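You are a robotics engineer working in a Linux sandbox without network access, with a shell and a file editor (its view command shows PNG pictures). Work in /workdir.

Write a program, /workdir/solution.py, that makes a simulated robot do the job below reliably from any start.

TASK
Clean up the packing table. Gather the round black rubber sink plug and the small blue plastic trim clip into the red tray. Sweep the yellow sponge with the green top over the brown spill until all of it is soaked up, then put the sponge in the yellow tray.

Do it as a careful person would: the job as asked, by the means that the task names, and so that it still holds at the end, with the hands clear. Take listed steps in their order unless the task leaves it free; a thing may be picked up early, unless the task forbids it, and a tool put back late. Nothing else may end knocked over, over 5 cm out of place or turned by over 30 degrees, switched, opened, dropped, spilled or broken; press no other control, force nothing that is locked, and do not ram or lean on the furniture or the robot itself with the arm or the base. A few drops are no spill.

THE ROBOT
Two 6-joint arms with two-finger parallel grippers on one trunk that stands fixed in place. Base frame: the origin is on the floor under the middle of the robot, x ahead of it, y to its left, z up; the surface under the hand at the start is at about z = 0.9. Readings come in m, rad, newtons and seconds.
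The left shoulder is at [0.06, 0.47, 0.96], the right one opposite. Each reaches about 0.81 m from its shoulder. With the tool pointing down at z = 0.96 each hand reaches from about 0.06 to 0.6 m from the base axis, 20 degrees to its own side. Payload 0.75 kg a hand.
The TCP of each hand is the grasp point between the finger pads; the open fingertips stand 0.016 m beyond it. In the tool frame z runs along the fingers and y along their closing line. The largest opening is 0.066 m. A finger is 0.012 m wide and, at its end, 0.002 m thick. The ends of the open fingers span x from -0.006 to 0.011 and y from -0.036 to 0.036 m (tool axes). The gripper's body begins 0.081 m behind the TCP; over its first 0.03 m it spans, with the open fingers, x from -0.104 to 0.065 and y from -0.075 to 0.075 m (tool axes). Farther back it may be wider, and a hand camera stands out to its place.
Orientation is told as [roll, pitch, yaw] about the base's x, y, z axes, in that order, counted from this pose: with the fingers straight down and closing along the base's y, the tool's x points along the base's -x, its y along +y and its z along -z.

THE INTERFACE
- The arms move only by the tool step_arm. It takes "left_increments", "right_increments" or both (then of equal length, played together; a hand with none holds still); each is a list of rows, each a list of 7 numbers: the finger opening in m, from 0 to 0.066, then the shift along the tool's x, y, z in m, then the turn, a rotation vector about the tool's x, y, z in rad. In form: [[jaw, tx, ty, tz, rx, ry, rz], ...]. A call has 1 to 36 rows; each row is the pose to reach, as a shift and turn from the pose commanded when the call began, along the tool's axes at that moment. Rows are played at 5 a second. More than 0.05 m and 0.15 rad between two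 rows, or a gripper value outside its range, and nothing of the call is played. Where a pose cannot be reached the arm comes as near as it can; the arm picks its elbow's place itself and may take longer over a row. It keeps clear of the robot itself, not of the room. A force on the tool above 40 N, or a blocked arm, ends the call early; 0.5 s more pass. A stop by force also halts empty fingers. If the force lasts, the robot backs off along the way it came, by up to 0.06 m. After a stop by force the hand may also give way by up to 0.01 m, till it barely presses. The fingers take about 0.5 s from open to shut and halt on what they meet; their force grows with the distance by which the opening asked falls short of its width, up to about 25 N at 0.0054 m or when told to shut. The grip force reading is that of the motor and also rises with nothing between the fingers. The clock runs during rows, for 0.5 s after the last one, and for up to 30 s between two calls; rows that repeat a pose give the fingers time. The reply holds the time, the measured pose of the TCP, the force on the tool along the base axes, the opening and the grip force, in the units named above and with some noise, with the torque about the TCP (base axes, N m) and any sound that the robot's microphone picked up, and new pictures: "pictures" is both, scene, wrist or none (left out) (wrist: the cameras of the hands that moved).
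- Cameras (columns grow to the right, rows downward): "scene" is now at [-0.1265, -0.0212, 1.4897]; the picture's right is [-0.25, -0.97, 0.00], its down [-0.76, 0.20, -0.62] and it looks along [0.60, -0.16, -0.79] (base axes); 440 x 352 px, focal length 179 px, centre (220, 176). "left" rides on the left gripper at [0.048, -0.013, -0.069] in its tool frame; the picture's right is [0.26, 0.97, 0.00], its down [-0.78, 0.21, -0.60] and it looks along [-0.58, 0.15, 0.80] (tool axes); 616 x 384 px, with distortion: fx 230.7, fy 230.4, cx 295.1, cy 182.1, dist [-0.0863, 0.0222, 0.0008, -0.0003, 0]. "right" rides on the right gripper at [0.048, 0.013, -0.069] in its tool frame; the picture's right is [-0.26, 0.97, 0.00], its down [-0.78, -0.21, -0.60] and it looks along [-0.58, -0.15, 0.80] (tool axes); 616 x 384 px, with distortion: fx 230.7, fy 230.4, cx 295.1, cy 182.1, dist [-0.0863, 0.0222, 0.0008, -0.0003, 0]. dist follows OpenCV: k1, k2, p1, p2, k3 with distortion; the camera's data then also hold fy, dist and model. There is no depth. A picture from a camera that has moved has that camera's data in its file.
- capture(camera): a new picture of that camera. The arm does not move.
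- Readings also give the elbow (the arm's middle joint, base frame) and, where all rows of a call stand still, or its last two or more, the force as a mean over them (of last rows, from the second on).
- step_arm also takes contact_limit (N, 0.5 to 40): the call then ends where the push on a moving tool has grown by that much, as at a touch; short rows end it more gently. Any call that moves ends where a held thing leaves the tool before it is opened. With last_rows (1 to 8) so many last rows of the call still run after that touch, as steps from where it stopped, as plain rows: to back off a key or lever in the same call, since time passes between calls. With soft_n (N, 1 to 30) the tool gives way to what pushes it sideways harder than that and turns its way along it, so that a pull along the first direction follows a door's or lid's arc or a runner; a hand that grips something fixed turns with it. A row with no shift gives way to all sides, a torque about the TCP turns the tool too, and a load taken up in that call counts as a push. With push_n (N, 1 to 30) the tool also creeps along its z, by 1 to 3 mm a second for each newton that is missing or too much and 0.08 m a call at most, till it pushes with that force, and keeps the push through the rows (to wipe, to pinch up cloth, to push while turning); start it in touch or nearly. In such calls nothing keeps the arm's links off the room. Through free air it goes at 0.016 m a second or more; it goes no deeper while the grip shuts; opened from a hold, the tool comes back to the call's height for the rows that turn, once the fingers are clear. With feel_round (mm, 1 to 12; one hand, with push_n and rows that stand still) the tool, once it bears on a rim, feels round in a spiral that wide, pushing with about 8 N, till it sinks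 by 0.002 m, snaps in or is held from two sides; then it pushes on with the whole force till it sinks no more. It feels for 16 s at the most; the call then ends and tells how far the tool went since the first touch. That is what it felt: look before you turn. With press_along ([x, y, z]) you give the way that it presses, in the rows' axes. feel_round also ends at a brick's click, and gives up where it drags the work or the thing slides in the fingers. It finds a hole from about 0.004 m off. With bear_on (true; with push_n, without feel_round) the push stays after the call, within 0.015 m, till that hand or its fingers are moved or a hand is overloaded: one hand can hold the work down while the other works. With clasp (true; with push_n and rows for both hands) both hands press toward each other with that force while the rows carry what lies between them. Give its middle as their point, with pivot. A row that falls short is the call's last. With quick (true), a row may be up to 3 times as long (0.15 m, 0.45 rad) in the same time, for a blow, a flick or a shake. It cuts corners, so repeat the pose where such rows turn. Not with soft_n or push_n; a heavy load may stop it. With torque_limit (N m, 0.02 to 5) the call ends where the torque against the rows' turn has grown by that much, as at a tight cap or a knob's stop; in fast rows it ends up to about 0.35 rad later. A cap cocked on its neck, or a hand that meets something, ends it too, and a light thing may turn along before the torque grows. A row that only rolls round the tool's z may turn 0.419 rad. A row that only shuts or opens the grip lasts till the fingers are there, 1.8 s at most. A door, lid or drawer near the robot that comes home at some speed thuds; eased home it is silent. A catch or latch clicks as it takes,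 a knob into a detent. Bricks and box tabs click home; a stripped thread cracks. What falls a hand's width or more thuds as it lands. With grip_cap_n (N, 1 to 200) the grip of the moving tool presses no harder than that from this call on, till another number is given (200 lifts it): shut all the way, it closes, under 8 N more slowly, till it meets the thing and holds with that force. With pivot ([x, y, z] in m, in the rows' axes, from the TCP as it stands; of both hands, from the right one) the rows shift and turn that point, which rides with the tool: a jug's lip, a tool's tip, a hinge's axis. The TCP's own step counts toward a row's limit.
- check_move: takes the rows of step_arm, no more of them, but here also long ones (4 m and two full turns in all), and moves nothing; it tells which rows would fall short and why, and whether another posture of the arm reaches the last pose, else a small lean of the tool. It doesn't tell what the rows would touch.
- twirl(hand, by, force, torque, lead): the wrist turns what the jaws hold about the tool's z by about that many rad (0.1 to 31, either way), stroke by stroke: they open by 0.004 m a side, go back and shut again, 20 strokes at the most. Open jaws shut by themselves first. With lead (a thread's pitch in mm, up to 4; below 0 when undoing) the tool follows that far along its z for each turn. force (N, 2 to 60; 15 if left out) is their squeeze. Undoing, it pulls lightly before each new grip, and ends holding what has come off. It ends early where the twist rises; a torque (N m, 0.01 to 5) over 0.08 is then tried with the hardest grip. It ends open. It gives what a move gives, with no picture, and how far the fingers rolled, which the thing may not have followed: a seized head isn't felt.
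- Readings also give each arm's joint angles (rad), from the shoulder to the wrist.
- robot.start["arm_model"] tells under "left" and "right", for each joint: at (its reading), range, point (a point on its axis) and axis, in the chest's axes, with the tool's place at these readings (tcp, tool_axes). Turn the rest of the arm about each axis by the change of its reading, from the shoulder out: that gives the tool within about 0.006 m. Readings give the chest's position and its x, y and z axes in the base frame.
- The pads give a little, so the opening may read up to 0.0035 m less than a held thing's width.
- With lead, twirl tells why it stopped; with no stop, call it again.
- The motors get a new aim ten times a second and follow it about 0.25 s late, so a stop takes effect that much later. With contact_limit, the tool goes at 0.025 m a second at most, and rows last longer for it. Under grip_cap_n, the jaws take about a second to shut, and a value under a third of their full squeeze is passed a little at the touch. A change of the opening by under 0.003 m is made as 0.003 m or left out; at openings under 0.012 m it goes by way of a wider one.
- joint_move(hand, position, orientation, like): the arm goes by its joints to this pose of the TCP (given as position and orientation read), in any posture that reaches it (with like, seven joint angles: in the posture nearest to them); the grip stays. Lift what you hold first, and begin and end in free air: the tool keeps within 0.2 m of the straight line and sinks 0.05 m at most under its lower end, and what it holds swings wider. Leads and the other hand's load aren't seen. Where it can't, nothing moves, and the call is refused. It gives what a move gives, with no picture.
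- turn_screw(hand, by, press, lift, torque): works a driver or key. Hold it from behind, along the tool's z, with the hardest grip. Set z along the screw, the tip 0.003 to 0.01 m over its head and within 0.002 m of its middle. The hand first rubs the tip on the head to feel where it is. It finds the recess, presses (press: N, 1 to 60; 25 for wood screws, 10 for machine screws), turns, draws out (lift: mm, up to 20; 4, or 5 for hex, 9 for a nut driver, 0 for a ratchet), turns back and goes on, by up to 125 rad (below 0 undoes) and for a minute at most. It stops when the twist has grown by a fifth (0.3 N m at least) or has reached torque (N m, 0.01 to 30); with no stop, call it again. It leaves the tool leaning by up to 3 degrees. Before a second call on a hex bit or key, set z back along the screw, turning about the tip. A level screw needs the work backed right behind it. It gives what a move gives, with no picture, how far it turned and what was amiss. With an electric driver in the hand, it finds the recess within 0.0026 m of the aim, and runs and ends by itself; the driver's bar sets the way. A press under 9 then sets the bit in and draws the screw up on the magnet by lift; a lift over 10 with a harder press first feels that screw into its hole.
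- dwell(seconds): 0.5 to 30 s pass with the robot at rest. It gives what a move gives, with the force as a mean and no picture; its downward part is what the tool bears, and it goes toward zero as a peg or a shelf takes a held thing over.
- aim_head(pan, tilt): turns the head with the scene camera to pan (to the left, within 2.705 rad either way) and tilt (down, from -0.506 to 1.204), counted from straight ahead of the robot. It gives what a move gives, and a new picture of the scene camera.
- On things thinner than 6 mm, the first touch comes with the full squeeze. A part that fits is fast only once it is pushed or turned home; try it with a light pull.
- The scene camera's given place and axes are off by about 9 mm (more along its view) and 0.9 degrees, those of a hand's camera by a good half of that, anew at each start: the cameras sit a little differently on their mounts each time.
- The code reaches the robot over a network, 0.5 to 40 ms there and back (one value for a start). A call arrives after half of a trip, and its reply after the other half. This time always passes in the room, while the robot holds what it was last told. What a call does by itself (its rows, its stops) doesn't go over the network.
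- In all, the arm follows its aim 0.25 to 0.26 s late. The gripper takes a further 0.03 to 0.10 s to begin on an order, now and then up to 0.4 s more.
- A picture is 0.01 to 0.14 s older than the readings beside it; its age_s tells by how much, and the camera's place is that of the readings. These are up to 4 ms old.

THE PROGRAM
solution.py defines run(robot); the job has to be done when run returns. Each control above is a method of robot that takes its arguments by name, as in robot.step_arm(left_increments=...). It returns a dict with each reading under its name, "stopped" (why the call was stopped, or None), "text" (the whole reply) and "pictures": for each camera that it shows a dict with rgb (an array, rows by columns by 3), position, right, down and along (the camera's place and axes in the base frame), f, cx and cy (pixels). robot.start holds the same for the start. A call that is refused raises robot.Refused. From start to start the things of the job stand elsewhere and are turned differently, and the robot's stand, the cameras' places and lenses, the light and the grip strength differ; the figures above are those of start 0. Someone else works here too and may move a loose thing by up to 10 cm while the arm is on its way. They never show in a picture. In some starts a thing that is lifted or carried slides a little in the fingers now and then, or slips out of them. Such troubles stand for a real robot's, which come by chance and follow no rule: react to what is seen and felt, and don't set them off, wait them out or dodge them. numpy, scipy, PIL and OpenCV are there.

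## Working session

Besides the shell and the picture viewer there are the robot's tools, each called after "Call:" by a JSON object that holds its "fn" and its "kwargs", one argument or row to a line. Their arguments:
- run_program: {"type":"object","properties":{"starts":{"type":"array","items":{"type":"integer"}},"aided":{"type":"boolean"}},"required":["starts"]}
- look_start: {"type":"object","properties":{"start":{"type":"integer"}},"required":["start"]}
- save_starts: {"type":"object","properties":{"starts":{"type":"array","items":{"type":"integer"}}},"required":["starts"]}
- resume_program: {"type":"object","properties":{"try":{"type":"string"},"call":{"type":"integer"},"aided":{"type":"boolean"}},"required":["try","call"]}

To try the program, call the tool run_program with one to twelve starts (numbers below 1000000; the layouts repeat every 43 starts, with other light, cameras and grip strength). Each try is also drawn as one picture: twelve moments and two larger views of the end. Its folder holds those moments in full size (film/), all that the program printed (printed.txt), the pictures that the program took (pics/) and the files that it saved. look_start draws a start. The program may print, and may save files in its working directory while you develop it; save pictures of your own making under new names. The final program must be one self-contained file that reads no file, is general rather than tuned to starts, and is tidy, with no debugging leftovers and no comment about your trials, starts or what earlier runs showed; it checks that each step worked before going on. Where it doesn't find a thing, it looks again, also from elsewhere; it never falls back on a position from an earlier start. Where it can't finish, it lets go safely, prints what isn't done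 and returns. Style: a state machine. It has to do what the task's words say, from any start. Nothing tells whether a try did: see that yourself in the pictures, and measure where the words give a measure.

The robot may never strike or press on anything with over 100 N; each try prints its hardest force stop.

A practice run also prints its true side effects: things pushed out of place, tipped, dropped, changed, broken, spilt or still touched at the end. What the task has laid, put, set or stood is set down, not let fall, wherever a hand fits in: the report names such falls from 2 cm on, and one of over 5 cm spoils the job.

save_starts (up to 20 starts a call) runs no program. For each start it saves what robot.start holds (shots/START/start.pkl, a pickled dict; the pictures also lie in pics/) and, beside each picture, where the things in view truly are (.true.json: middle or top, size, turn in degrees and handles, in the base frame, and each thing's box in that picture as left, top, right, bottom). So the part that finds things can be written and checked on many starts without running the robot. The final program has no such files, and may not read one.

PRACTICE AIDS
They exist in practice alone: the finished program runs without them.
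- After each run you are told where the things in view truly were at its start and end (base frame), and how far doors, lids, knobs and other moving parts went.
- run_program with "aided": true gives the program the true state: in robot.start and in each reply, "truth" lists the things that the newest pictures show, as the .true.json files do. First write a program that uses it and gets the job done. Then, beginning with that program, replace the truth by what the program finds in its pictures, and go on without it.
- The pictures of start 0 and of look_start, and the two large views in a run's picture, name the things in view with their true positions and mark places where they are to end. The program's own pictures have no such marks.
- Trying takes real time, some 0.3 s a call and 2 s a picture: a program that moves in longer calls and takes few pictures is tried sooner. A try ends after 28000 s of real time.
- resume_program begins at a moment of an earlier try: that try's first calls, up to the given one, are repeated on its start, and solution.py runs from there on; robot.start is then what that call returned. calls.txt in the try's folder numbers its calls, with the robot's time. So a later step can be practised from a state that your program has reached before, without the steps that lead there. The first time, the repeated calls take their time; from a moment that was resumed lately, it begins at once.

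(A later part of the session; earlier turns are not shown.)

```bash
cd /workdir; cat src/a_geometry.py src/b_seeing.py
```

```text
"""Clean up the packing table.

A state machine gathers the sink plug and the trim clip into the red tray, wipes up the spill with the sponge
and lays the sponge in the yellow tray. Things are found by fitting their outlines to the pictures.

A pose is [x, y, z, yaw, lean, roll] of the TCP; a place is [x, y, yaw] of a thing on the table.
"""
import itertools
import math
import re
from collections import Counter
from dataclasses import dataclass
from enum import Enum, auto

import cv2
import numpy as np
from scipy.ndimage import map_coordinates
from scipy.optimize import least_squares
from scipy.spatial.transform import Rotation

TABLE = 0.9  # Height of the table.
MOST_ROWS = 36  # Rows in one call.
OPEN = 0.066  # Largest opening of the fingers.
PUSHING = 0.035  # Their opening for pushing the sponge.
SPONGE_SQUEEZE = 0.046  # Their opening for holding it.
TIP = 0.016  # From the TCP to the fingertips.
WALL = 0.003  # Thickness of a tray's walls and floor.
SAG = 0.03  # Allowance for the soft joints, which let the hand hang below its command.
SPONGE_CARRY = 0.07 + SAG  # Height at which the sponge is carried.
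GRIP_HEIGHT = 0.012  # Height of the fingertips on the sponge's sides.
GREEN_FROM = 0.026  # Height at which its green top begins.
STAIN_GRID = 0.002  # Mesh on which the spill is mapped.
LEAST_SLACK, AMPLE_SLACK = 0.008, 0.035  # How much an arm stays short of its full length.
CALIBRATIONS = 5  # Pictures from which a hand camera's place is found.
COARSE, FINE = (0.04, 0.04, 0.005), (0.015, 0.015, 0.003)  # Doubt about a hand's tilt (x, y) and height.

UP = np.array([0.0, 0.0, 1.0])
DOWN = np.diag([-1.0, 1.0, -1.0])
X, Y, Z, YAW, LEAN, ROLL = range(6)


# ---------------------------------------------------------------- geometry

def rot(vector):
    return cv2.Rodrigues(np.asarray(vector, float))[0]


def wrap(angle, period=2 * math.pi):
    return (angle + period / 2) % period - period / 2


def plane_turn(angle):
    return rot(UP * angle)[:2, :2]


def placed(points, place):
    return points @ rot(UP * place[2]).T + [place[X], place[Y], TABLE]


def heading(angle):
    return np.array([math.cos(angle), math.sin(angle)])


def distance(a, b):
    return math.hypot(a[X] - b[X], a[Y] - b[Y])


def in_frame(points, place):
    """The points' x and y along and across a place."""
    return (np.asarray(points)[..., :2] - place[:2]) @ plane_turn(place[2])


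def tool_axes(pose):
    angles = np.asarray(pose)[..., [ROLL, LEAN, YAW]] * [1, -1, 1]
    return Rotation.from_euler("xyz", angles).as_matrix() @ DOWN


def pointing(xy, height, yaw, lean=0.0, back=0.0):
    """The pose that puts the fingertips so high over xy, drawn back along the fingers by `back`."""
    tips = np.array([xy[X], xy[Y], TABLE + height])
    return np.r_[tips - (TIP + back) * np.r_[heading(yaw) * math.sin(lean), -math.cos(lean)], yaw, lean, 0.0]


def shifted(pose, up=0.0, ahead=0.0, left=0.0):
    step = ahead * heading(pose[YAW]) + left * heading(pose[YAW] + math.pi / 2)
    return pose + [*step, up, 0, 0, 0]


def drawn_back(pose, back):
    return pose - np.r_[back * tool_axes(pose)[:, Z], 0, 0, 0]


def hull(points):
    return points[cv2.convexHull(points.astype(np.float32), returnPoints=False)[:, 0]]


def outside(points, polygon):
    """How far each point lies outside a convex polygon; negative inside."""
    edge = np.roll(polygon, -1, 0) - polygon
    normal = np.c_[edge[:, 1], -edge[:, 0]] / (np.linalg.norm(edge, axis=1)[:, None] + 1e-12)
    return (points @ normal.T - (polygon * normal).sum(1)).max(1)


def overlap(a, b):
    """The common area of two convex polygons as a share of their union."""
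    a, b = (1000 * a).astype(np.float32), (1000 * b).astype(np.float32)
    common = cv2.intersectConvexConvex(a, b)[0]
    return common / max(cv2.contourArea(a) + cv2.contourArea(b) - common, 1e-6)


def centroid(polygon):
    m = cv2.moments((1000 * polygon).astype(np.float32))
    return np.array([m["m10"], m["m01"]]) / (1000 * m["m00"]) if m["m00"] else polygon.mean(0)


# ---------------------------------------------------------------- the things

def slab(length, width, radius, heights):
    """Points on a box with rounded corners."""
    arc = np.linspace(0, math.pi / 2, 5)
    corner = np.c_[length / 2 - radius * (1 - np.cos(arc)), width / 2 - radius * (1 - np.sin(arc))]
    ring = np.vstack([corner * signs for signs in ((1, 1), (-1, 1), (-1, -1), (1, -1))])
    return np.vstack([np.c_[ring, np.full(len(ring), z)] for z in heights])


def rings(*sections):
    """Points on a round body, given as sections of radius and height."""
    arc = np.linspace(0, 2 * math.pi, 24, endpoint=False)
    return np.vstack([np.c_[r * np.cos(arc), r * np.sin(arc), np.full(24, z)] for r, z in sections])


def toppled(points, angle, shift):
    return points @ rot([0, angle, 0]).T + shift


@dataclass(frozen=True, eq=False)
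class Thing:
    """A thing's convex parts that show its colour, the turn after which it looks the same, and its upset shape."""
    name: str
    colour: str
    parts: tuple
    period: float
    upset: "Thing" = None

    @property
    def size(self):
        """Half the length, half the width and the height."""
        return np.abs(np.vstack(self.parts)).max(0)

    def placed(self, place):
        return [placed(part, place) for part in self.parts]

    def gap(self, points, place, hollow=False):
        """How far points are from the thing, or from its walls where they are to go inside it."""
        aside = (np.abs(in_frame(points, place)) - self.size[:2]).max(-1)
        return np.maximum(-aside - WALL if hollow else aside, points[..., Z] - TABLE - self.size[Z])

    def holds(self, place, other):
        """Whether another place lies within the walls."""
        return bool((np.abs(in_frame(other, place)) < self.size[:2] - WALL).all())


DISC = rings((0.021, 0.0), (0.0235, 0.009), (0.0235, 0.011))
HEAD_AND_STEM = rings((0.0097, 0.0), (0.0097, 0.002)), rings((0.004, 0.002), (0.0043, 0.0175), (0.001, 0.021))
UPSET_PLUG = Thing("sink plug", "dark", (toppled(DISC, 2.57, [-0.004, 0, 0.0215]),), 2 * math.pi)
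UPSET_CLIP = Thing("trim clip", "blue", HEAD_AND_STEM, 0.0)
PLUG = Thing("sink plug", "dark", (DISC,), 0.0, UPSET_PLUG)
CLIP = Thing("trim clip", "blue", tuple(toppled(part, 1.91, [-0.0085, 0, 0.0098]) for part in HEAD_AND_STEM),
             2 * math.pi, UPSET_CLIP)
SPONGE = Thing("sponge", "green", (slab(0.095, 0.065, 0.008, (GREEN_FROM, 0.032)),), math.pi)
RED_TRAY = Thing("red tray", "red", (slab(0.11, 0.11, 0.004, (0.0, 0.04)),), math.pi / 2)
YELLOW_TRAY = Thing("yellow tray", "yellow", (slab(0.12, 0.12, 0.004, (0.0, 0.03)),), math.pi / 2)
CARTON = Thing("brake pad box", "red", (slab(0.16, 0.09, 0.001, (0.0, 0.075)),), math.pi)
CARTON_END = Thing("end of the brake pad box", "red", (slab(0.002, 0.09, 0.0005, (0.0, 0.075)),), math.pi)


# ---------------------------------------------------------------- seeing

def thicker_than(pixels, mask):
    return cv2.morphologyEx(mask.astype(np.uint8), cv2.MORPH_OPEN, np.ones((pixels, pixels))) > 0


class View:
    """One picture, scaled so that the table is white, with its camera."""

    def __init__(self, picture):
        self.position = np.array(picture["position"], float)
        self.pivot = self.position
        self.axes = np.column_stack([picture["right"], picture["down"], picture["along"]])
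        self.f = picture["f"]
        self.lens = np.array([[self.f, 0, picture["cx"]], [0, picture.get("fy", self.f), picture["cy"]], [0, 0, 1]])
        self.dist = np.array(picture.get("dist", np.zeros(5)), float)
        rgb = np.asarray(picture["rgb"], np.float32)
        sample = rgb[::4, ::4].reshape(-1, 3)
        pale = sample[sample.min(1) >= 0.65 * sample.max(1)]
        white = np.median(pale[pale.max(1) >= np.percentile(pale.max(1), 70)], 0)
        self.image = cv2.GaussianBlur(rgb, (0, 0), 0.6) / np.maximum(white, 1)
        self.clipped = rgb >= 250
        self.hidden = np.zeros(rgb.shape[:2], bool)

    def mask(self, colour):
        r, g, b = cv2.split(self.image)
        high = self.image.max(2)
        if colour == "red":
            found = thicker_than(3, (r - np.maximum(g, b) > 0.25 * r) & (r > 0.2) & (g - b < 0.3 * (r - b)))
        elif colour == "green":
            found = (g - np.maximum(r, b) > 0.02 + 0.05 * g) & (g > 0.12)
        elif colour == "yellow":
            found = (np.minimum(r, g) - b > 0.3 * high) & (high > 0.35) & (g > 0.7 * r) & (g < 1.15 * r)
        elif colour == "foam":
            found = (np.minimum(r, g) - b > 0.1 * high) & (high > 0.35) & (g > 0.8 * r) & (g < 1.15 * r)
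        elif colour == "blue":
            found = (b - r > 0.07 + 0.1 * b) & (b > 1.08 * g)
        elif self.position[Z] > TABLE + 0.4:
            found = (high < 0.55) & (high - self.image.min(2) < 0.13)
        else:  # From near by, shadows show and have to be told from black.
            found = thicker_than(5, (high < 0.45) & (high - self.image.min(2) < 0.13))
        return found & ~self.hidden

    def flat(self, pixels):
        """Pixels as points on the ideal picture plane at distance 1."""
        pixels = np.asarray(pixels, float).reshape(-1, 1, 2)
        return cv2.undistortPointsIter(pixels, self.lens, self.dist, None, None, (3, 20, 1e-7))[:, 0]

    def rays(self, pixels):
        flat = self.flat(pixels)
        return np.c_[flat, np.ones(len(flat))] @ self.axes.T

    def on_table(self, pixels, height=0.0):
        rays = self.rays(pixels)
        reach = (TABLE + height - self.position[Z]) / np.minimum(rays[:, Z], -1e-3)
        return self.position[:2] + rays[:, :2] * reach[:, None]

    def project(self, points, error=(0.0, 0.0, 0.0)):
        """Points on the ideal picture plane, given the camera's error: tilt about x, tilt about y, height."""
        tilt = rot([error[X], error[Y], 0])
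        position = self.pivot + tilt @ (self.position - self.pivot) + UP * error[Z]
        seen = (points - position) @ (tilt @ self.axes)
        return seen[:, :2] / np.maximum(seen[:, 2:], 1e-3)

    def silhouette(self, points, error=(0.0, 0.0, 0.0)):
        return hull(self.project(points, error))

    def sample(self, layer, flat, missing=0.0):
        """What a layer of the picture holds at points of the ideal picture plane."""
        rays = np.c_[np.clip(flat, -3, 3), np.ones(len(flat))]
        pixels = cv2.projectPoints(rays, np.zeros(3), np.zeros(3), self.lens, self.dist)[0][:, 0]
        return map_coordinates(layer.astype(np.float32), pixels.T[::-1], order=1, cval=missing)

    def blobs(self, colour):
        mask = self.mask(colour).astype(np.uint8)
        contours, links = cv2.findContours(mask, cv2.RETR_CCOMP, cv2.CHAIN_APPROX_NONE)
        return [c[:, 0] for k, c in enumerate(contours) if links[0, k, 3] < 0 and len(c) >= 4]

    def edge(self, contour, convex, contrast=0.15):
        """A blob's outline to a fraction of a pixel, except where it is hidden or fades into shadow."""
        tangent = (np.roll(contour, -2, 0) - np.roll(contour, 2, 0)).astype(float)
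        normal = np.c_[-tangent[:, 1], tangent[:, 0]] / (np.linalg.norm(tangent, axis=1)[:, None] + 1e-9)
        across = contour[:, None] + np.linspace(-3, 4, 15)[None, :, None] * normal[:, None]
        where = [across[..., 1], across[..., 0]]
        colour = np.stack([map_coordinates(c, where, order=1, mode="nearest") for c in cv2.split(self.image)], -1)
        inner, outer = colour[:, :2].mean(1), colour[:, -2:].mean(1)
        step = inner - outer
        share = np.einsum("ijk,ik->ij", colour - outer[:, None], step) / ((step ** 2).sum(1)[:, None] + 1e-9)
        points = contour + normal * (np.clip(share, 0, 1).sum(1) * 0.5 - 3.25)[:, None]
        good = (outer.max(1) > 0.4) & (np.abs(step).max(1) > contrast)
        good &= map_coordinates(self.hidden.astype(float), where, order=0, cval=1.0).max(1) == 0
        if convex:
            border = cv2.convexHull(contour)
            good &= np.array([cv2.pointPolygonTest(border, (float(u), float(v)), True) < 2 for u, v in contour])
        return points[good]


@dataclass
class Blob:
    place: np.ndarray
    match: float
    contour: np.ndarray


@dataclass
class Fit:
    shape: Thing
    place: np.ndarray
    error: np.ndarray
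    misfit: float


def in_work_area(xy):
    return 0.15 < xy[X] < 0.80 and abs(xy[Y]) < 0.6


def candidates(view, thing):
    """The blobs of the thing's colour, best first by how well they match its outline at their distance."""
    middle = np.vstack(thing.parts)[:, Z].mean()
    found = []
    for contour in view.blobs(thing.colour):
        border = hull((contour[:, None] + [[-0.5, 0], [0.5, 0], [0, -0.5], [0, 0.5]]).reshape(-1, 2))
        xy = view.on_table(centroid(border), middle)[0]
        shape = view.flat(border)
        expected = view.project(np.vstack(thing.placed([*xy, 0])))
        if not (in_work_area(xy) and 0.25 < np.ptp(shape, axis=0).max() / np.ptp(expected, axis=0).max() < 3):
            continue
        filled = (cv2.contourArea(contour) + len(contour) / 2) / cv2.contourArea(border.astype(np.float32))
        best = Blob(np.r_[xy, 0], 0.0, contour)
        for yaw in np.arange(0, max(thing.period, 0.1), math.pi / 18):
            model = view.silhouette(np.vstack(thing.placed([*xy, yaw])))
            match = min(1.0, filled / 0.7) * overlap(shape, model + centroid(shape) - centroid(model))
            if match > best.match:
                best = Blob(np.r_[xy, yaw], match, contour)
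        found.append(best)
    return sorted(found, key=lambda blob: -blob.match)


def fit_outline(view, thing, points, guess, doubt):
    """Fits the thing's place, and the camera's error within its doubt, to points of an outline."""
    def misfit(x):
        return view.f * np.min([outside(points, view.silhouette(part, x[3:])) for part in thing.placed(x)], 0)

    def cost(x):
        off = misfit(x)
        robust = np.sign(off) * np.sqrt(2 * np.log1p(off ** 2 / 2))
        return np.r_[robust * math.sqrt(min(1.0, 30 / len(points))) / 0.6, x[3:] / doubt, x[2] - guess[2]]

    scale = [0.002, 0.002, 0.05, 0.01, 0.01, 0.002]
    x = least_squares(cost, np.r_[guess, 0, 0, 0], x_scale=scale, max_nfev=40).x
    return Fit(thing, x[:3], x[3:], float(np.percentile(np.abs(misfit(x)), 65)))


def inner_points(view, thing, place, error=(0.0, 0.0, 0.0)):
    """A grid of points within the thing's silhouette."""
    shapes = [view.silhouette(part, error) for part in thing.placed(place)]
    low, high = np.vstack(shapes).min(0), np.vstack(shapes).max(0)
    grid = low + (high - low) * np.mgrid[0:1:30j, 0:1:30j].reshape(2, -1).T
    return grid[np.min([outside(grid, shape) for shape in shapes], 0) <= 0]


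def support(view, thing, fit):
    """The shares of a fitted thing's silhouette that show its colour, and that show something else."""
    points = inner_points(view, thing, fit.place, fit.error)
    if len(points) == 0:
        return 0.0, 1.0
    coloured = view.mask(thing.colour)
    legible = coloured | ~view.clipped[..., :2].all(2)
    other = legible & ~coloured & ~view.hidden & (view.image.max(2) > 0.4)
    total = max(view.sample(legible, points).sum(), 0.5 * len(points))
    return view.sample(coloured, points).sum() / total, view.sample(other, points).sum() / total


def measure(view, thing, doubt, near=None):
    """The best fit of the thing in a picture, or None where nothing there bears it out."""
    blobs = [blob for blob in candidates(view, thing)
             if blob.match > 0.12 and (near is None or distance(blob.place, near) < 0.16)]
    for blob in blobs[:3]:
        edge = view.edge(blob.contour, len(thing.parts) == 1, 0.33 if thing.colour == "dark" else 0.15)
        if len(edge) < 12:
            continue
        turns = np.arange(0, max(thing.period, 0.1), min(thing.period, math.pi) / 3 or 1.0)
        guesses = [blob.place + [0, 0, turn] for turn in turns] + ([] if near is None else [np.array(near)])
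        fits = [fit_outline(view, thing, view.flat(edge), guess, doubt) for guess in guesses]
        fit = min(fits, key=lambda each: each.misfit)
        shown, belied = support(view, thing, fit)
        dbg('    fit', thing.name, fit.place, 'err', np.degrees(fit.error[:2]).round(1), round(fit.error[2], 4), 'match %.2f misfit %.2f shown %.2f belied %.2f' % (blob.match, fit.misfit, shown, belied))
        close = fit.misfit < 0.7 + 0.0005 * view.f / np.linalg.norm(view.position - [*fit.place[:2], TABLE])
        credible = (np.abs(fit.error) < 4 * np.array(doubt) + 0.01).all()
        if close and credible and shown > 0.25 + belied / 4 and belied < 0.4:
            return fit
    return thing.upset and measure(view, thing.upset, doubt, near)


def refine_carton(view, place):
    """The carton's place by its red end and bands, where the picture shows enough of them."""
    points = inner_points(view, CARTON, place)
    for contour in sorted(view.blobs("red"), key=len, reverse=True)[:3]:
        edge = view.edge(contour, convex=True)
        if len(edge) > 100 and (outside(points, hull(view.flat(contour))) < 0).mean() > 0.1:
            fit = fit_outline(view, CARTON, view.flat(edge), place, (0.003, 0.003, 0.001))
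            dbg('    carton', place, fit.place, round(fit.misfit, 2))
            if fit.misfit < 1.0 and distance(fit.place, place) < 0.05:
                return fit.place
    return place


def stains(view, centre, radius, level, places):
    """The brown patches round a centre, each as its table points and the area that has the spill's full colour."""
    steps = np.arange(-radius, radius, STAIN_GRID)
    grid = np.stack(np.meshgrid(steps, steps, indexing="ij"), -1).reshape(-1, 2) + centre[:2]
    flat = view.project(np.c_[grid, np.full(len(grid), TABLE)])
    strong = (view.image.min(2) < 0.45 * view.image.max(2)) | (view.image.max(2) < 0.55) | view.mask("red")
    bare = view.sample(cv2.dilate(strong.astype(np.uint8), np.ones((5, 5))), flat, missing=1.0) < 0.5
    for thing in {YELLOW_TRAY, SPONGE} & set(places):
        box = slab(*(2 * thing.size[:2] + 0.025), 0.01, (0.0, thing.size[Z]))
        bare &= outside(flat, view.silhouette(placed(box, places[thing]))) > 0
    if not bare.any():
        return []
    r, g, b = (view.sample(layer, flat) for layer in cv2.split(view.image))
    tint = (r - b) / np.maximum(r, 0.1) - 0.4 * (1 - r)  # A shadow is brown too, but only as far as it is dark.
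    tint -= max(np.median(tint[bare]), 0.0)
    hue = (g - b) / np.maximum(r - b, 0.01)
    overexposed = view.sample(view.clipped[..., 0], flat) > 0.5  # There, brown looks yellow.
    hue = np.where(overexposed, np.minimum(hue, 0.8), hue)
    found = bare & (tint > level) & (hue > 0.45) & (hue < 0.9)
    full = (tint > 0.23) & (hue < 0.82)
    count, labels = cv2.connectedComponents(found.reshape(len(steps), -1).astype(np.uint8))
    patches = [np.flatnonzero(labels == k) for k in range(1, count)]
    return [(grid[patch], full[patch].sum() * STAIN_GRID ** 2) for patch in patches if len(patch) >= 4]


def find_spill(view, centre, radius, places):
    """The spill nearest to a centre as table points, or None. A glint may split it into several patches."""
    patches = [(points, full) for points, full in stains(view, centre, radius, 0.16, places)
               if full > 0.00004 and np.ptp(points, axis=0).max() < 0.16]
    large = [points.mean(0) for points, full in patches if full > 0.001]
    main = min(large, key=lambda middle: distance(middle, centre), default=None)
    if main is None or distance(main, centre) > radius:
        return None
    return np.vstack([points for points, _ in patches if distance(points.mean(0), main) < 0.06])


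def remains_of(view, spill, places):
    """What is still brown where the spill was, as table points."""
    border = hull(spill)
    patches = [points for points, full in stains(view, spill.mean(0), 0.1, 0.1, places)
               if outside(points, border).min() < (0.04 if full > 0.00004 else 0.005)]
    return np.vstack([np.empty((0, 2)), *patches])


@dataclass
class Lie:
    """How the sponge lies: the middle of its top, and the top's normal."""
    top: np.ndarray
    normal: np.ndarray

    def level(self, tilt):
        return self.normal[Z] > math.cos(tilt) and self.top[Z] < TABLE + SPONGE.size[Z] + 0.018

    def lifted_from(self, resting):
        raised = self.top[Z] - resting.top[Z]
        return raised > 0.008 or (raised > 0.001 and np.linalg.norm(self.normal - resting.normal) > 0.09)


def sponge_lie(view, near):
    """The lie of the sponge near a place, however it leans, or None."""
    view.pivot = np.r_[near[:2], TABLE + SPONGE.size[Z]]
    fit = measure(view, SPONGE, (0.2, 0.2, 0.015), near)
    if fit is None:
        return None
    tilt = rot([fit.error[X], fit.error[Y], 0])
    lie = Lie(view.pivot + tilt.T @ [*(fit.place[:2] - near[:2]), -fit.error[Z]], tilt.T @ UP)
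    dbg('    lie', lie.top, lie.normal[:2], 'tilt %.1f' % math.degrees(math.acos(lie.normal[Z])))
    return lie


def match_sponge(view, grid, length, width, tilt):
    """How well a sponge with this tilt along its length matches the colours at a grid of points, and its best lie."""
    flat, height = view.project(grid), SPONGE.size[Z]
    green, yellow = (view.sample(view.mask(colour), flat) > 0.5 for colour in ("green", "foam"))
    layers = [slab(length, width, 0.008, np.array(z) - height) for z in ((GREEN_FROM, height), (0, GREEN_FROM))]
    best = 0.0, None
    if not green.any():
        return best
    for yaw in np.arange(0, 2 * math.pi, math.pi / 36):
        turn, top = rot(UP * yaw) @ rot([0, tilt, 0]), grid[green].mean(0)
        for _ in range(3):
            pad, foam = (outside(flat, view.silhouette(layer @ turn.T + top)) < 0 for layer in layers)
            pad, foam = (pad, foam & ~pad) if turn[:, Z] @ (view.position - top) > 0 else (pad & ~foam, foam)
            top = top + grid[green].mean(0) - grid[pad].mean(0) if pad.any() else top
        match = ((pad & green).sum() + (foam & yellow).sum() / 2) / ((pad | green).sum() + foam.sum() / 2)
        if match > best[0]:
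            best = match, Lie(top, turn[:, Z])
    return best


def rough_lie(view, near):
    """The lie of a steeply leaning or standing sponge near a place, or None."""
    best, sides = (0.55, None), 2 * SPONGE.size[:2]
    mesh = near[:2] + 0.002 * np.mgrid[-90:91, -90:91].reshape(2, -1).T
    for (length, width), tilt in itertools.product((sides[::-1], sides), (0.0, 0.45, 0.75, math.pi / 2)):
        height = length / 2 * math.sin(tilt) + SPONGE.size[Z] * math.cos(tilt)
        grid = np.c_[mesh, np.full(len(mesh), TABLE + height)]
        green = view.sample(view.mask("green"), view.project(grid)) > 0.5
        if green.sum() >= 50:
            grid = grid[np.abs(grid - np.median(grid[green], 0)).max(1) < 0.08]
            grid = grid[view.sample(view.hidden, view.project(grid), missing=1.0) < 0.5]
            best = max(best, match_sponge(view, grid, length, width, tilt), key=lambda each: each[0])
    dbg('    rough', best)
    return best[1]
```

```bash
cd /workdir; cat src/c_arm.py src/d_planning.py
```

```text
# ---------------------------------------------------------------- one arm

class Setback(Exception):
    """A step did not work out."""


class Hand:
    """One arm with its camera. Poses are corrected by what the pictures tell of the readings' errors."""

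    def __init__(self, robot, side):
        self.robot, self.side, self.jaw = robot, side, OPEN
        model = robot.start["arm_model"][side]
        joints = np.array(model["point"]) + robot.start["chest position"]
        self.shoulder = joints[1]
        self.upper_arm = np.linalg.norm(joints[3] - joints[1])
        self.forearm = np.linalg.norm(joints[5] - joints[3])
        self.length = np.linalg.norm(np.array(model["tcp"]) - model["point"][5])
        self.twist, self.rise = np.eye(3), 0.0  # How the hand is truly turned and raised against its readings.
        self.mount, self.calibrations = np.zeros(3), 0  # How its camera is shifted against its given place.
        self.backdrop = 0.0  # The brightest that each pixel has been: only the fingers stay dark.
        self.load, self.places, self.shapes = None, {}, {}
        self.read(robot.start)
        self.sent = self.reading
        self.look()

    def read(self, reply):
        axes = Rotation.from_euler("xyz", reply[self.side + "_orientation"]).as_matrix() @ DOWN
        self.reading = (np.array(reply[self.side + "_position"], float), axes)
        self.force = np.array(reply.get(self.side + "_mean force", reply[self.side + "_force"]))
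        self.width = reply[self.side + "_grip_width"]
        self.squeeze = reply[self.side + "_finger_force"]
        self.picture = (reply.get("pictures") or {}).get(self.side)

    def bearing(self, xy):
        return math.atan2(xy[Y] - self.shoulder[Y], xy[X] - self.shoulder[X])

    def to_pose(self, position, axes):
        roll, pitch, yaw = Rotation.from_matrix(self.twist @ axes @ DOWN).as_euler("xyz")
        bearing = self.bearing(position)
        return np.r_[position + UP * self.rise, bearing + wrap(yaw - bearing), -pitch, roll]

    def from_pose(self, pose):
        return pose[..., :3] - UP * self.rise, self.twist.T @ tool_axes(pose)

    @property
    def pose(self):
        return self.to_pose(*self.reading)

    @property
    def tips(self):
        return drawn_back(self.pose, -TIP)[:3]

    @property
    def aim(self):
        return self.to_pose(*self.sent)

    def slack(self, poses):
        """For each pose, the arm's length to spare, up to what is ample; negative where the wrist can't bend so."""
        position, axes = self.from_pose(poses)
        wrist = position - self.length * axes[..., Z] - self.shoulder
        span = np.linalg.norm(wrist, axis=1)
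        bearing = np.arctan2(wrist[:, Y], wrist[:, X])
        elbow = (span ** 2 + self.forearm ** 2 - self.upper_arm ** 2) / (2 * span * self.forearm)
        slope = np.arcsin(wrist[:, Z] / span) - np.arccos(np.clip(elbow, -1, 1))
        forearm = np.c_[np.cos(bearing) * np.cos(slope), np.sin(bearing) * np.cos(slope), np.sin(slope)]
        bends = (forearm * axes[..., Z]).sum(1) > math.cos(2.15)
        rolls = np.abs(poses[:, YAW] - bearing) < 2.7
        spare = np.minimum(self.upper_arm + self.forearm - span, AMPLE_SLACK)
        return np.where(bends & rolls & (span > 0.2), spare, -1.0)

    def within_reach(self, pose, enough=AMPLE_SLACK):
        """The pose tilted away from the shoulder, and if need be drawn in, by as little as leaves enough slack."""
        bearing = self.bearing(pose)
        tilts = np.arange(0, max(0.9 - pose[LEAN], 0.05), 0.01)
        poses = pose + np.outer(tilts, [0, 0, 0, 0, math.cos(bearing - pose[YAW]), math.sin(bearing - pose[YAW])])
        slack = np.minimum(self.slack(poses), enough)
        lack = np.clip(LEAST_SLACK - slack.max(), 0, 0.04)
        return poses[np.argmax(slack)] - np.r_[lack * heading(bearing), 0, 0, 0, 0]

    def above(self, xy, back):
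        """A pose from which the camera has xy in full view, with the fingertips so far from it."""
        yaw = self.bearing(xy)
        spot = xy[:2] - 0.1 * back * heading(yaw)
        poses = np.array([pointing(spot, 0, yaw, lean, back) for lean in np.arange(0, 1.0, 0.02)])
        slack = self.slack(poses)
        if slack.max() < LEAST_SLACK:
            raise Setback("it lies out of reach")
        return poses[np.argmax(slack)]

    def holding(self):
        if self.load is SPONGE:
            return self.squeeze > 1.5
        return self.load is not None and self.width > 0.003

    def row(self, position, axes):
        origin, frame = self.sent
        turn = Rotation.from_matrix(frame.T @ axes).as_rotvec()
        return np.r_[self.jaw, frame.T @ (position - origin), turn].tolist()

    def move(self, *waypoints, jaw=None, stride=0.03, rest=1, look=False, **options):
        """Goes straight from waypoint to waypoint. Raises a Setback when blocked or when the load is lost."""
        self.jaw = self.jaw if jaw is None else float(np.clip(jaw, 0, OPEN))
        path = [self.aim]
        for goal in waypoints:
            change = goal - path[-1]
            count = math.ceil(max(np.linalg.norm(change[:3]), 0.23 * np.abs(change[3:]).sum(), stride) / stride)
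            path += list(np.linspace(path[-1], goal, count + 1)[1:])
        path = path[1:] + [path[-1]] * rest
        for first in range(0, len(path), MOST_ROWS):
            part = [self.from_pose(pose) for pose in path[first:first + MOST_ROWS]]
            rows = [self.row(*pose) for pose in part]
            pictures = "wrist" if look and first + MOST_ROWS >= len(path) else "none"
            reply = self.robot.step_arm(**{self.side + "_increments": rows}, pictures=pictures, **options)
            self.read(reply)
            stopped = reply["stopped"] or ("out of reach" if "out of reach" in reply["text"] else "")
            self.sent = self.reading if stopped else part[-1]
            if self.load and not self.holding():
                raise Setback(f"the {self.load.name} slipped out of the fingers")
            false_alarm = re.search(r"row (\d+).*held thing", stopped)  # The load only gave in the fingers.
            if false_alarm and waypoints:
                return self.move(*path[first + int(false_alarm[1]):], stride=stride, look=look)
            if stopped and waypoints:
                raise Setback(f"the {self.side} arm was stopped on its way")

    def nudge(self, goal, **options):
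        """Moves by what the readings lack of the goal, which makes up for the soft joints."""
        self.move(self.aim + goal - self.pose, **options)

    def settle(self, goal):
        for _ in range(4):
            self.nudge(goal)
            if np.abs(goal - self.pose)[:3].max() < 0.002:
                return

    def creep(self, tips):
        """Goes slowly up or down, without the jump of a joint that has stuck, till the fingertips are at this z."""
        way = np.sign(tips - self.tips[Z])
        for _ in range(20):
            if way * (tips - self.tips[Z]) < 0.001:
                return
            self.move(self.within_reach(shifted(self.aim, up=0.005 * way)), stride=0.002)

    def travel(self, goal, height=0.1 + SAG, **options):
        """Goes to a pose with the TCP at least so high over the table on the way."""
        start, end = (shifted(pose, up=max(0.0, TABLE + height - pose[Z])) for pose in (self.aim, goal))
        count = 2 + int(distance(start, end) / 0.06 + abs(end[YAW] - start[YAW]) / 0.5)
        route = [self.within_reach(pose) for pose in np.linspace(start, end, count)]
        self.move(*route, self.within_reach(goal), **options)

    def rise_by(self, height, **options):
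        pressing = max(0.0, self.pose[Z] - self.aim[Z])
        self.move(self.within_reach(shifted(self.aim, up=height + pressing)), **options)

    def lower(self, goal, beyond=0.008):
        """Comes down to a pose, or a little beyond, till the hand meets something. Gives the height left over."""
        enough = self.slack(goal[None])[0]
        for _ in range(20):
            before = self.pose[Z]
            left = before - goal[Z]
            if left < 0.001 - beyond:
                break
            step = float(np.clip(left - 0.004, 0.004, 0.01))
            if left > 0.008:
                self.nudge(self.within_reach(shifted(goal, up=left - step), enough), rest=2)
            else:
                self.move(shifted(self.aim, up=-step), rest=2)
            if before - self.pose[Z] < 0.6 * step and self.force[Z] > 9:
                self.move(shifted(self.aim, up=min((self.force[Z] - 7) / 2300, 0.008)))
                break
        dbg('    lowered, off', self.pose - goal)
        return self.pose[Z] - goal[Z]

    def brush(self, path, jaw):
        """Comes down at the start of a path and follows it slowly, pushing along what lies in the way."""
        self.travel(shifted(path[0], up=0.04 + SAG), height=0.12 + SAG, jaw=jaw)
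        if self.lower(shifted(path[0], up=-0.003), beyond=0.0) > 0.012:
            raise Setback("the fingers met something on their way down")
        self.creep(self.tips[Z] + 0.003)
        for pose in path[1:]:
            self.nudge(pose, stride=0.005)
        self.rise_by(0.05, stride=0.01)
        self.move(jaw=OPEN)

    def release(self, opening=OPEN):
        self.load = None
        self.move(jaw=opening, rest=3)

    def shift_jaw(self, opening, still):
        """Changes the opening while the left (1) or the right (-1) finger stays where it is."""
        for jaw in np.linspace(self.jaw, opening, 5)[1:]:
            self.move(shifted(self.aim, left=still * (self.jaw - jaw) / 2), jaw=jaw)

    def look(self):
        """The hand camera's view from where the hand is now, with the camera's place corrected."""
        if self.picture is None:
            self.move(look=True)
        view = View(self.picture)
        position, axes = self.reading
        if self.width > OPEN - 0.001:
            if self.calibrations < CALIBRATIONS:
                self.backdrop = np.maximum(self.backdrop, view.image.max(2))
                self.calibrate(view)
            view.hidden = cv2.dilate((self.backdrop < 0.55).astype(np.uint8), np.ones((3, 3))) > 0
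        view.pivot = position + UP * self.rise
        view.position = view.pivot + self.twist @ (view.position - position + axes @ self.mount)
        view.axes = self.twist @ view.axes
        return view

    def calibrate(self, view):
        """Finds where the camera sits on the hand from the corners of the two open fingertips."""
        position, axes = self.reading
        dark = cv2.resize(self.backdrop, None, fx=4, fy=4) < 0.55
        corners = []
        for inward, left in ((1, 95), (-1, 295)):
            window = dark[4 * 60:4 * 220, 4 * left:4 * (left + 200)].astype(np.uint8)
            count, labels, stats, _ = cv2.connectedComponentsWithStats(window)
            if count < 2:
                return
            v, u = np.nonzero(labels == 1 + np.argmax(stats[1:, cv2.CC_STAT_AREA]))
            sideways = 1.0 if (inward == 1) == (self.side == "left") else 0.2
            k = np.argmax(inward * sideways * u - v)
            corners.append([(u[k] - 1.5) / 4 + left, (v[k] - 1.5) / 4 + 60])
        rays = view.rays(corners) @ axes
        pair = np.column_stack([-rays[0], rays[1]])
        depths = np.linalg.lstsq(pair, [0, OPEN, 0], rcond=None)[0]
        mount = np.array([0.006, 0.0, TIP]) - depths @ rays / 2 - axes.T @ (view.position - position)
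        if np.linalg.norm(pair @ depths - [0, OPEN, 0]) < 0.0015 and np.linalg.norm(mount) < 0.028:
            self.mount = mount
            self.calibrations += 1
        dbg('    calibrate', self.side, self.calibrations, mount, np.linalg.norm(pair @ depths - [0, OPEN, 0]).round(4))

    def see(self, thing, near, doubt=FINE):
        """The thing's place in the hand's picture, or None. What the fit tells of the hand's errors is kept."""
        view, fit = self.look(), None
        if thing in (PLUG, CLIP):  # It may lie partly behind a tray.
            view.hidden |= view.mask("red") | view.mask("yellow")
            fit = measure(view, thing, doubt, near)
        fit = fit or measure(self.look(), thing, doubt, near)
        if fit is None:
            return None
        self.twist = rot([fit.error[X], fit.error[Y], 0]) @ self.twist
        self.rise += fit.error[Z]
        self.places[thing], self.shapes[thing] = fit.place, fit.shape
        dbg('    see', thing.name, 'UPSET' * (fit.shape is not thing), fit.place, 'twist', np.degrees(cv2.Rodrigues(self.twist)[0].ravel()).round(1), 'rise %.4f' % self.rise)
        return fit.place

    def confirm(self, thing, within=0.012):
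        """Measures a thing anew. Raises a Setback unless it is still where it was."""
        before = self.places[thing]
        place = self.see(thing, before)
        if place is None or distance(place, before) > within:
            raise Setback(f"the {thing.name} is not where it was")
        return place

    def sponge_ahead(self, level):
        """How far ahead of the fingertips the sponge's middle is. `level` is a pose in which it lay on the table."""
        view, pose = self.look(), self.pose
        turn = tool_axes(level) @ tool_axes(pose).T
        view.position, view.axes = level[:3] + turn @ (view.position - pose[:3]), turn @ view.axes
        rows, columns = np.nonzero(view.mask("green"))
        top = view.on_table(np.c_[columns, rows], GREEN_FROM) if len(rows) else np.empty((0, 2))
        points = in_frame(top, drawn_back(level, -TIP)[[X, Y, YAW]])
        along = points[(np.abs(points[:, Y]) < 0.015) & (np.abs(points[:, X]) < 0.1), X]
        if len(along) < 200:
            raise Setback("the sponge is not between the fingers")
        dbg('    ahead', np.percentile(along, 0.5) + SPONGE.size[X], np.percentile(along, 99.5) - SPONGE.size[X])
        return float(np.percentile(along, 0.5) + SPONGE.size[X])

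    @property
    def obstacles(self):
        return {thing: self.places[thing] for thing in (RED_TRAY, YELLOW_TRAY, CARTON) if thing in self.places}


# ---------------------------------------------------------------- choosing poses

def hand_outline(opening):
    """Points on the fingers and on the gripper's body, in the tool's axes."""
    fingers = [[x, side * (opening / 2 + thick), TIP - s] for s in np.arange(0, 0.085, 0.005) for side in (1, -1)
               for x in (-0.006 - 0.28 * s, 0, 0.006 + 0.3 * s) for thick in (0, min(0.002 + 0.55 * s, 0.04))]
    body = itertools.product(np.linspace(-0.104, 0.06, 7), np.linspace(-0.075, 0.075, 7), [-0.081])
    camera = [[x, y, z] for x, z in ((0.052, -0.065), (0.073, -0.1)) for y in (-0.028, 0, 0.028)]
    return np.array(fingers), np.array([*body, *camera])


def carried(poses, points):
    """Where points given in the tool's axes lie in each pose."""
    return poses[:, None, :3] + np.einsum("nij,pj->npi", tool_axes(poses), points)


def clearance(poses, opening, obstacles, tray=None):
    """For each pose, the room round the hand. The fingers are to go inside `tray`, one of the obstacles."""
    fingers, body = (carried(poses, points) for points in hand_outline(opening))
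    gaps = [body[..., Z].min(1) - TABLE]
    for thing, place in obstacles.items():
        gaps += [thing.gap(fingers, place, thing is tray).min(1), thing.gap(body, place).min(1)]
    return np.min(gaps, 0)


def choose(slack, room, cost, ample=0.012):
    """The index of the option that is easiest to reach and has the most room, up to what is ample, for its cost."""
    if slack.max() < LEAST_SLACK:
        raise Setback("it lies out of reach")
    worth = 0.5 * slack + np.minimum(room, ample) + 2 * np.minimum(room, 0) - cost
    best = int(np.argmax(np.where(slack >= LEAST_SLACK, worth, -np.inf)))
    dbg('    choose: slack %.4f room %.4f cost %.4f' % (slack[best], room[best], cost[best]))
    return best


def plan_pick(hand, shape, place, opening, obstacles):
    """The pose for pinching a small part, with the fingertips on the table. A long part is best taken crosswise."""
    bearing = hand.bearing(place)
    if shape.period:
        turns = [(wrap(place[2] + quarter * math.pi / 2 + skew - bearing), 0.012 * abs(skew) + 0.01 * (quarter % 2))
                 for quarter in range(4) for skew in (-0.4, -0.2, 0, 0.2, 0.4)]
    else:
        turns = [(turn, 0.001 * abs(turn)) for turn in np.linspace(-1.75, 1.75, 15)]
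    poses, costs, waist = [], [], 0.014 if shape is UPSET_PLUG else 0.008
    for (turn, cost), lean, short in itertools.product(turns, np.linspace(-0.2, 1.0, 49), (0, 0.006, 0.011)):
        yaw, height = bearing + turn, 0.006 * abs(math.sin(lean))
        ahead = (waist - height) * math.tan(lean) - short
        poses.append(pointing(place[:2] + ahead * heading(yaw), height, yaw, lean))
        costs.append(cost + 0.001 * abs(turn) + 0.01 * abs(lean) + short)
    poses = np.array(poses)
    return poses[choose(hand.slack(poses), clearance(poses, opening, obstacles), np.array(costs))]


def plan_shift(hand, grip, obstacles, front, shoulder):
    """The step along the table that takes a held part into the clear and within easy reach of a shoulder."""
    steps = np.array([[*(length * heading(k * math.pi / 8)), 0, 0, 0, 0]
                      for length in (0.04, 0.08) for k in range(16)])
    paths = (grip + steps[:, None] * np.linspace(0.25, 1, 4)[:, None]).reshape(-1, 6)
    slack = hand.slack(paths).reshape(len(steps), -1).min(1)
    room = clearance(paths, hand.width, obstacles).reshape(len(steps), -1).min(1)
    spots = drawn_back(grip, -TIP)[:3] + steps[:, :3]
    gap = np.min([thing.gap(spots, place) for thing, place in obstacles.items()], 0)
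    far = np.linalg.norm(spots - shoulder, axis=1)
    lack = np.maximum(0.06 - gap, 0) + np.maximum(far - 0.52, 0) + 5 * np.maximum(front - spots[:, X], 0)
    return steps[choose(slack, room, 0.3 * lack + 0.02 * np.linalg.norm(steps, axis=1))]


def plan_set_down(hand, part, grip, ahead, opening, tray, obstacles, neighbour):
    """The pose for setting a part on the red tray's floor, to one side, clear of the part that is there."""
    bearing = hand.bearing(tray)
    steps = np.linspace(-0.032, 0.032, 9)
    spots = tray[:2] + np.array(list(itertools.product(steps, steps))) @ plane_turn(tray[2]).T
    yaws = bearing + wrap(tray[2] - bearing, math.pi / 8) + np.arange(-4, 5) * math.pi / 8
    leans = np.arange(0, 0.9, 0.08)
    options = np.array([[*spot, *rest] for spot, *rest in itertools.product(spots, yaws, leans, (0.0, 0.008))])
    xy, (yaw, lean, drop) = options[:, :2], options[:, 2:].T
    radius = part.size[:2].max()
    hanging = (radius + abs(ahead)) * np.abs(np.sin(lean - grip[LEAN]))
    height = WALL + drop + np.maximum(0.006 * np.sin(lean), hanging)
    poses = np.array([shifted(pointing(*option), ahead=-ahead) for option in zip(xy, height, yaw, lean)])
    slack = hand.slack(poses + [0, 0, 0.03, 0, 0, 0])
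    room = np.full(len(poses), -1.0)
    room[slack > 0] = clearance(poses[slack > 0], opening, obstacles, RED_TRAY)
    room = np.minimum(room, RED_TRAY.size[X] - WALL - radius - 0.004 - np.abs(in_frame(xy, tray)).max(1))
    cost = 0.004 * np.abs(lean - grip[LEAN]) + 0.0005 * np.abs(yaw - bearing) + 0.5 * drop + 0.2 * height
    if neighbour is None:
        cost -= 0.35 * np.linalg.norm(xy - tray[:2], axis=1)
    else:
        cost -= 0.35 * np.minimum(np.linalg.norm(xy - neighbour[:2], axis=1), 0.045)
    return poses[choose(slack, room, cost, ample=0.005)]


def beside_sponge(place, yaw, lean, along):
    """A pose on the ramp that leads the fingers down on either side of the sponge, so far along from its middle."""
    height = max(0.02 - 0.8 * (along + 0.05), GRIP_HEIGHT) + 0.006 * math.sin(lean)
    return shifted(pointing(place, height, yaw + wrap(place[2] - yaw, math.pi), lean), ahead=along)


def plan_slide(hand, place, wanted_lean, obstacles):
    """The yaw and lean for sliding the open fingers over an end of the sponge, the lean to grip, and the room."""
    bearing = hand.bearing(place)
    options = [(bearing + wrap(place[2] + turn - bearing), min(lean, most), lean)
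               for turn in (0, math.pi) for lean in np.arange(0, 0.66, 0.05) for most in (0.0, 0.1, 0.2, 0.4, 0.6)]
    poses = np.array([beside_sponge(place, yaw, first if along else last, along)
                      for yaw, first, last in options for along in (-0.1, -0.07, -0.04, -0.01, 0.0)])
    slack = hand.slack(poses).reshape(len(options), -1).min(1)
    room = clearance(poses, OPEN, obstacles).reshape(len(options), -1).min(1)
    cost = [0.02 * abs(last - wanted_lean) + 0.01 * abs(first - 0.2) + 0.002 * abs(yaw - bearing)
            for yaw, first, last in options]
    best = choose(slack, room, np.array(cost))
    return *options[best], room[best]


def sponge_rim():
    """Points round the sponge's foot, in its own axes."""
    corners = slab(*(2 * SPONGE.size[:2]), 0.008, [0.0])
    return np.vstack([corners * share for share in ([1, 1, 0], [1, 0, 0], [0, 1, 0], [0.5, 1, 0], [1, 0.5, 0])])


def free_stretch(hand, poses, ahead, obstacles, margin):
    """The first and the last index of the first run of poses in which the hand and its sponge keep clear, or None."""
    free = (hand.slack(poses) > LEAST_SLACK) & (clearance(poses, hand.width, obstacles) > margin)
    rims = np.array([placed(sponge_rim() + [ahead, 0, 0], pose[[X, Y, YAW]]) for pose in poses])
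    for thing, place in obstacles.items():
        free &= thing.gap(rims, place).min(1) > margin
    if not free.any():
        return None
    first = int(np.argmax(free))
    return first, first + int(np.argmin(np.r_[free[first:], False])) - 1


def plan_wipe(hand, spill, grip, ahead, obstacles, margin):
    """Strokes side by side that take the sponge over every point of the spill, each as its two end poses."""
    centre, turns, plans, covers = spill.mean(0), np.linspace(-1.6, 1.6, 17), [], []
    half = np.array([SPONGE.size[X] - 0.004, SPONGE_SQUEEZE / 2 + 0.002])  # The part of the sponge that surely wipes.
    for yaw in hand.bearing(centre) + turns:
        middle, points = np.r_[centre, grip[Z], yaw, grip[LEAN:]], in_frame(spill, np.r_[centre, yaw])
        low, high = points.min(0), points.max(0)
        reach = max((high[Y] - low[Y]) / 2 - 0.005, 0.015)
        alongs = np.arange(min(low[X], high[X] - 0.06), high[X] - 0.005, 0.003)
        strokes, cover = [], np.full(len(points), -1.0)
        for left in (low[Y] + high[Y]) / 2 + np.linspace(-reach, reach, 5):
            poses = np.array([shifted(middle, ahead=along - ahead, left=left) for along in alongs])
            stretch = free_stretch(hand, poses, ahead, obstacles, margin)
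            if stretch:
                first, last = stretch
                strokes.append((poses[first], poses[last]))
                inside = np.c_[points[:, X] - alongs[first] + half[X], alongs[last] + half[X] - points[:, X],
                               half[Y] - np.abs(points[:, Y] - left)]
                cover = np.maximum(cover, inside.min(1))
        plans.append(strokes)
        covers.append(min(cover.min(), 0.015) + 0.001 * len(strokes))
    slack = np.array([AMPLE_SLACK * bool(strokes) for strokes in plans])
    return plans[choose(slack, np.zeros(len(plans)), 0.001 * np.abs(turns) - covers)]


def plan_aside(hand, spill, grip, obstacles):
    """A pose that holds the sponge out of the other hand's view of the spill, and away from the carton."""
    turns = np.linspace(-0.6, 1.0, 9)
    spots = [spill + 0.17 * heading(turn - math.pi / 2) for turn in turns]
    poses = np.array([[*spot, TABLE + SPONGE_CARRY, hand.bearing(spot), *grip[LEAN:]] for spot in spots])
    room = np.full(len(poses), 0.03)
    if CARTON in obstacles:
        room = CARTON.gap(np.c_[spots, np.full(len(spots), TABLE)], obstacles[CARTON]) - 0.07
    slack = hand.slack(np.array([hand.within_reach(pose) for pose in poses]))
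    return poses[choose(slack, room, 0.01 * np.abs(turns), ample=0.02)]


def plan_stow(hand, grip, ahead, tray):
    """The pose in which the held sponge meets the yellow tray's floor, and the one in which it lies flat there."""
    bearing = hand.bearing(tray)
    below = drawn_back(grip, -TIP)[Z] - TABLE
    touching, flat, rooms, costs = [], [], [], []
    for yaw in bearing + wrap(tray[2] - bearing, math.pi / 24) + np.arange(-10, 11) * math.pi / 24:
        edge = in_frame(placed(sponge_rim(), [*tray[:2], yaw]), tray)
        for tilt in np.arange(-0.3, 0.7, 0.025):
            end = -math.copysign(SPONGE.size[X], tilt)
            low_edge = plane_turn(tilt) @ [ahead + end, -below]
            pose = pointing(tray[:2] - (ahead + 0.003) * heading(yaw), WALL + below, yaw, grip[LEAN] + tilt)
            flat.append(pose)
            touching.append(shifted(pose, up=-low_edge[1] - below, ahead=0.6 * (ahead + end - low_edge[0])))
            rooms.append(YELLOW_TRAY.size[X] - WALL - np.abs(edge).max())
            costs.append(0.015 * abs(tilt) + 0.0005 * abs(yaw - bearing))
    flat = np.array(flat)
    room = np.minimum(rooms, clearance(flat, OPEN, {YELLOW_TRAY: tray}, YELLOW_TRAY))
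    best = choose(hand.slack(flat + [0, 0, 0.01, 0, 0, 0]), room, np.array(costs))
    return touching[best], flat[best]


def plan_push(hand, place, obstacles, front):
    """The pose beside the sponge, and the step from it, that push it to where the open fingers have room."""
    bearing, leans = hand.bearing(place), np.arange(-0.4, 0.51, 0.1)
    poses, steps, costs = [], [], []
    for quarter, skew, length in itertools.product(range(4), (-0.5, 0, 0.5), (0.045, 0.09)):
        side = place[2] + quarter * math.pi / 2
        goal = place - [*(length * heading(side + skew)), 0]
        gap = min(thing.gap(np.vstack(SPONGE.placed(goal)), at).min() for thing, at in obstacles.items())
        if gap < 0.005 or goal[X] < min(place[X] - 0.01, front) or distance(goal, hand.shoulder) > 0.6:
            continue
        gain = min(plan_slide(hand, goal, 0.2, obstacles)[-1], 0.012)
        for turn, lean, apart in itertools.product((0, math.pi), leans, (0.014, 0.009, 0.004)):
            overhang = max(0.0, 0.02 * lean * math.cos(turn))
            spot = place[:2] + (SPONGE.size[quarter % 2] + apart + overhang) * heading(side)
            poses.append(pointing(spot, 0.014, bearing + wrap(side + turn - bearing), lean))
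            steps.append(np.r_[-(length + 0.006) * heading(side + skew), 0, 0, 0, 0])
            awkward = 0.002 * abs(lean) + 0.001 * abs(poses[-1][YAW] - bearing) + 0.008 * abs(skew)
            costs.append(awkward + 0.05 * length - 0.5 * (gain + apart))
    if not poses:
        raise Setback("the sponge is hemmed in")
    poses = np.array(poses)
    best = choose(hand.slack(poses), clearance(poses, PUSHING, obstacles), np.array(costs), ample=0.006)
    return poses[best], steps[best]


def plan_brush(hand, spot, way, height, obstacles):
    """Poses that lead the fingertips, at least so high and roughly along a way, up to a spot."""
    bearing, angle = hand.bearing(spot), math.atan2(way[Y], way[X])
    skews, leans = np.linspace(-0.9, 0.9, 7), np.arange(-0.3, 0.91, 0.1)
    options = list(itertools.product(skews, (0, math.pi), leans, (0, 0.01)))
    paths = np.array([[pointing(spot[:2] - back * heading(angle + skew), height + extra,
                                bearing + wrap(angle + skew + turn - bearing), lean)
                       for back in np.linspace(0.075, 0.005, 8)] for skew, turn, lean, extra in options])
    slack = hand.slack(paths.reshape(-1, 6)).reshape(len(paths), -1).min(1)
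    room = clearance(paths.reshape(-1, 6), PUSHING, obstacles).reshape(len(paths), -1).min(1)
    cost = [0.015 * skew ** 2 + 0.003 * abs(lean) + 0.2 * extra for skew, _, lean, extra in options]
    return paths[choose(slack, room, cost + 0.001 * np.abs(paths[:, 0, YAW] - bearing), ample=0.008)]
```

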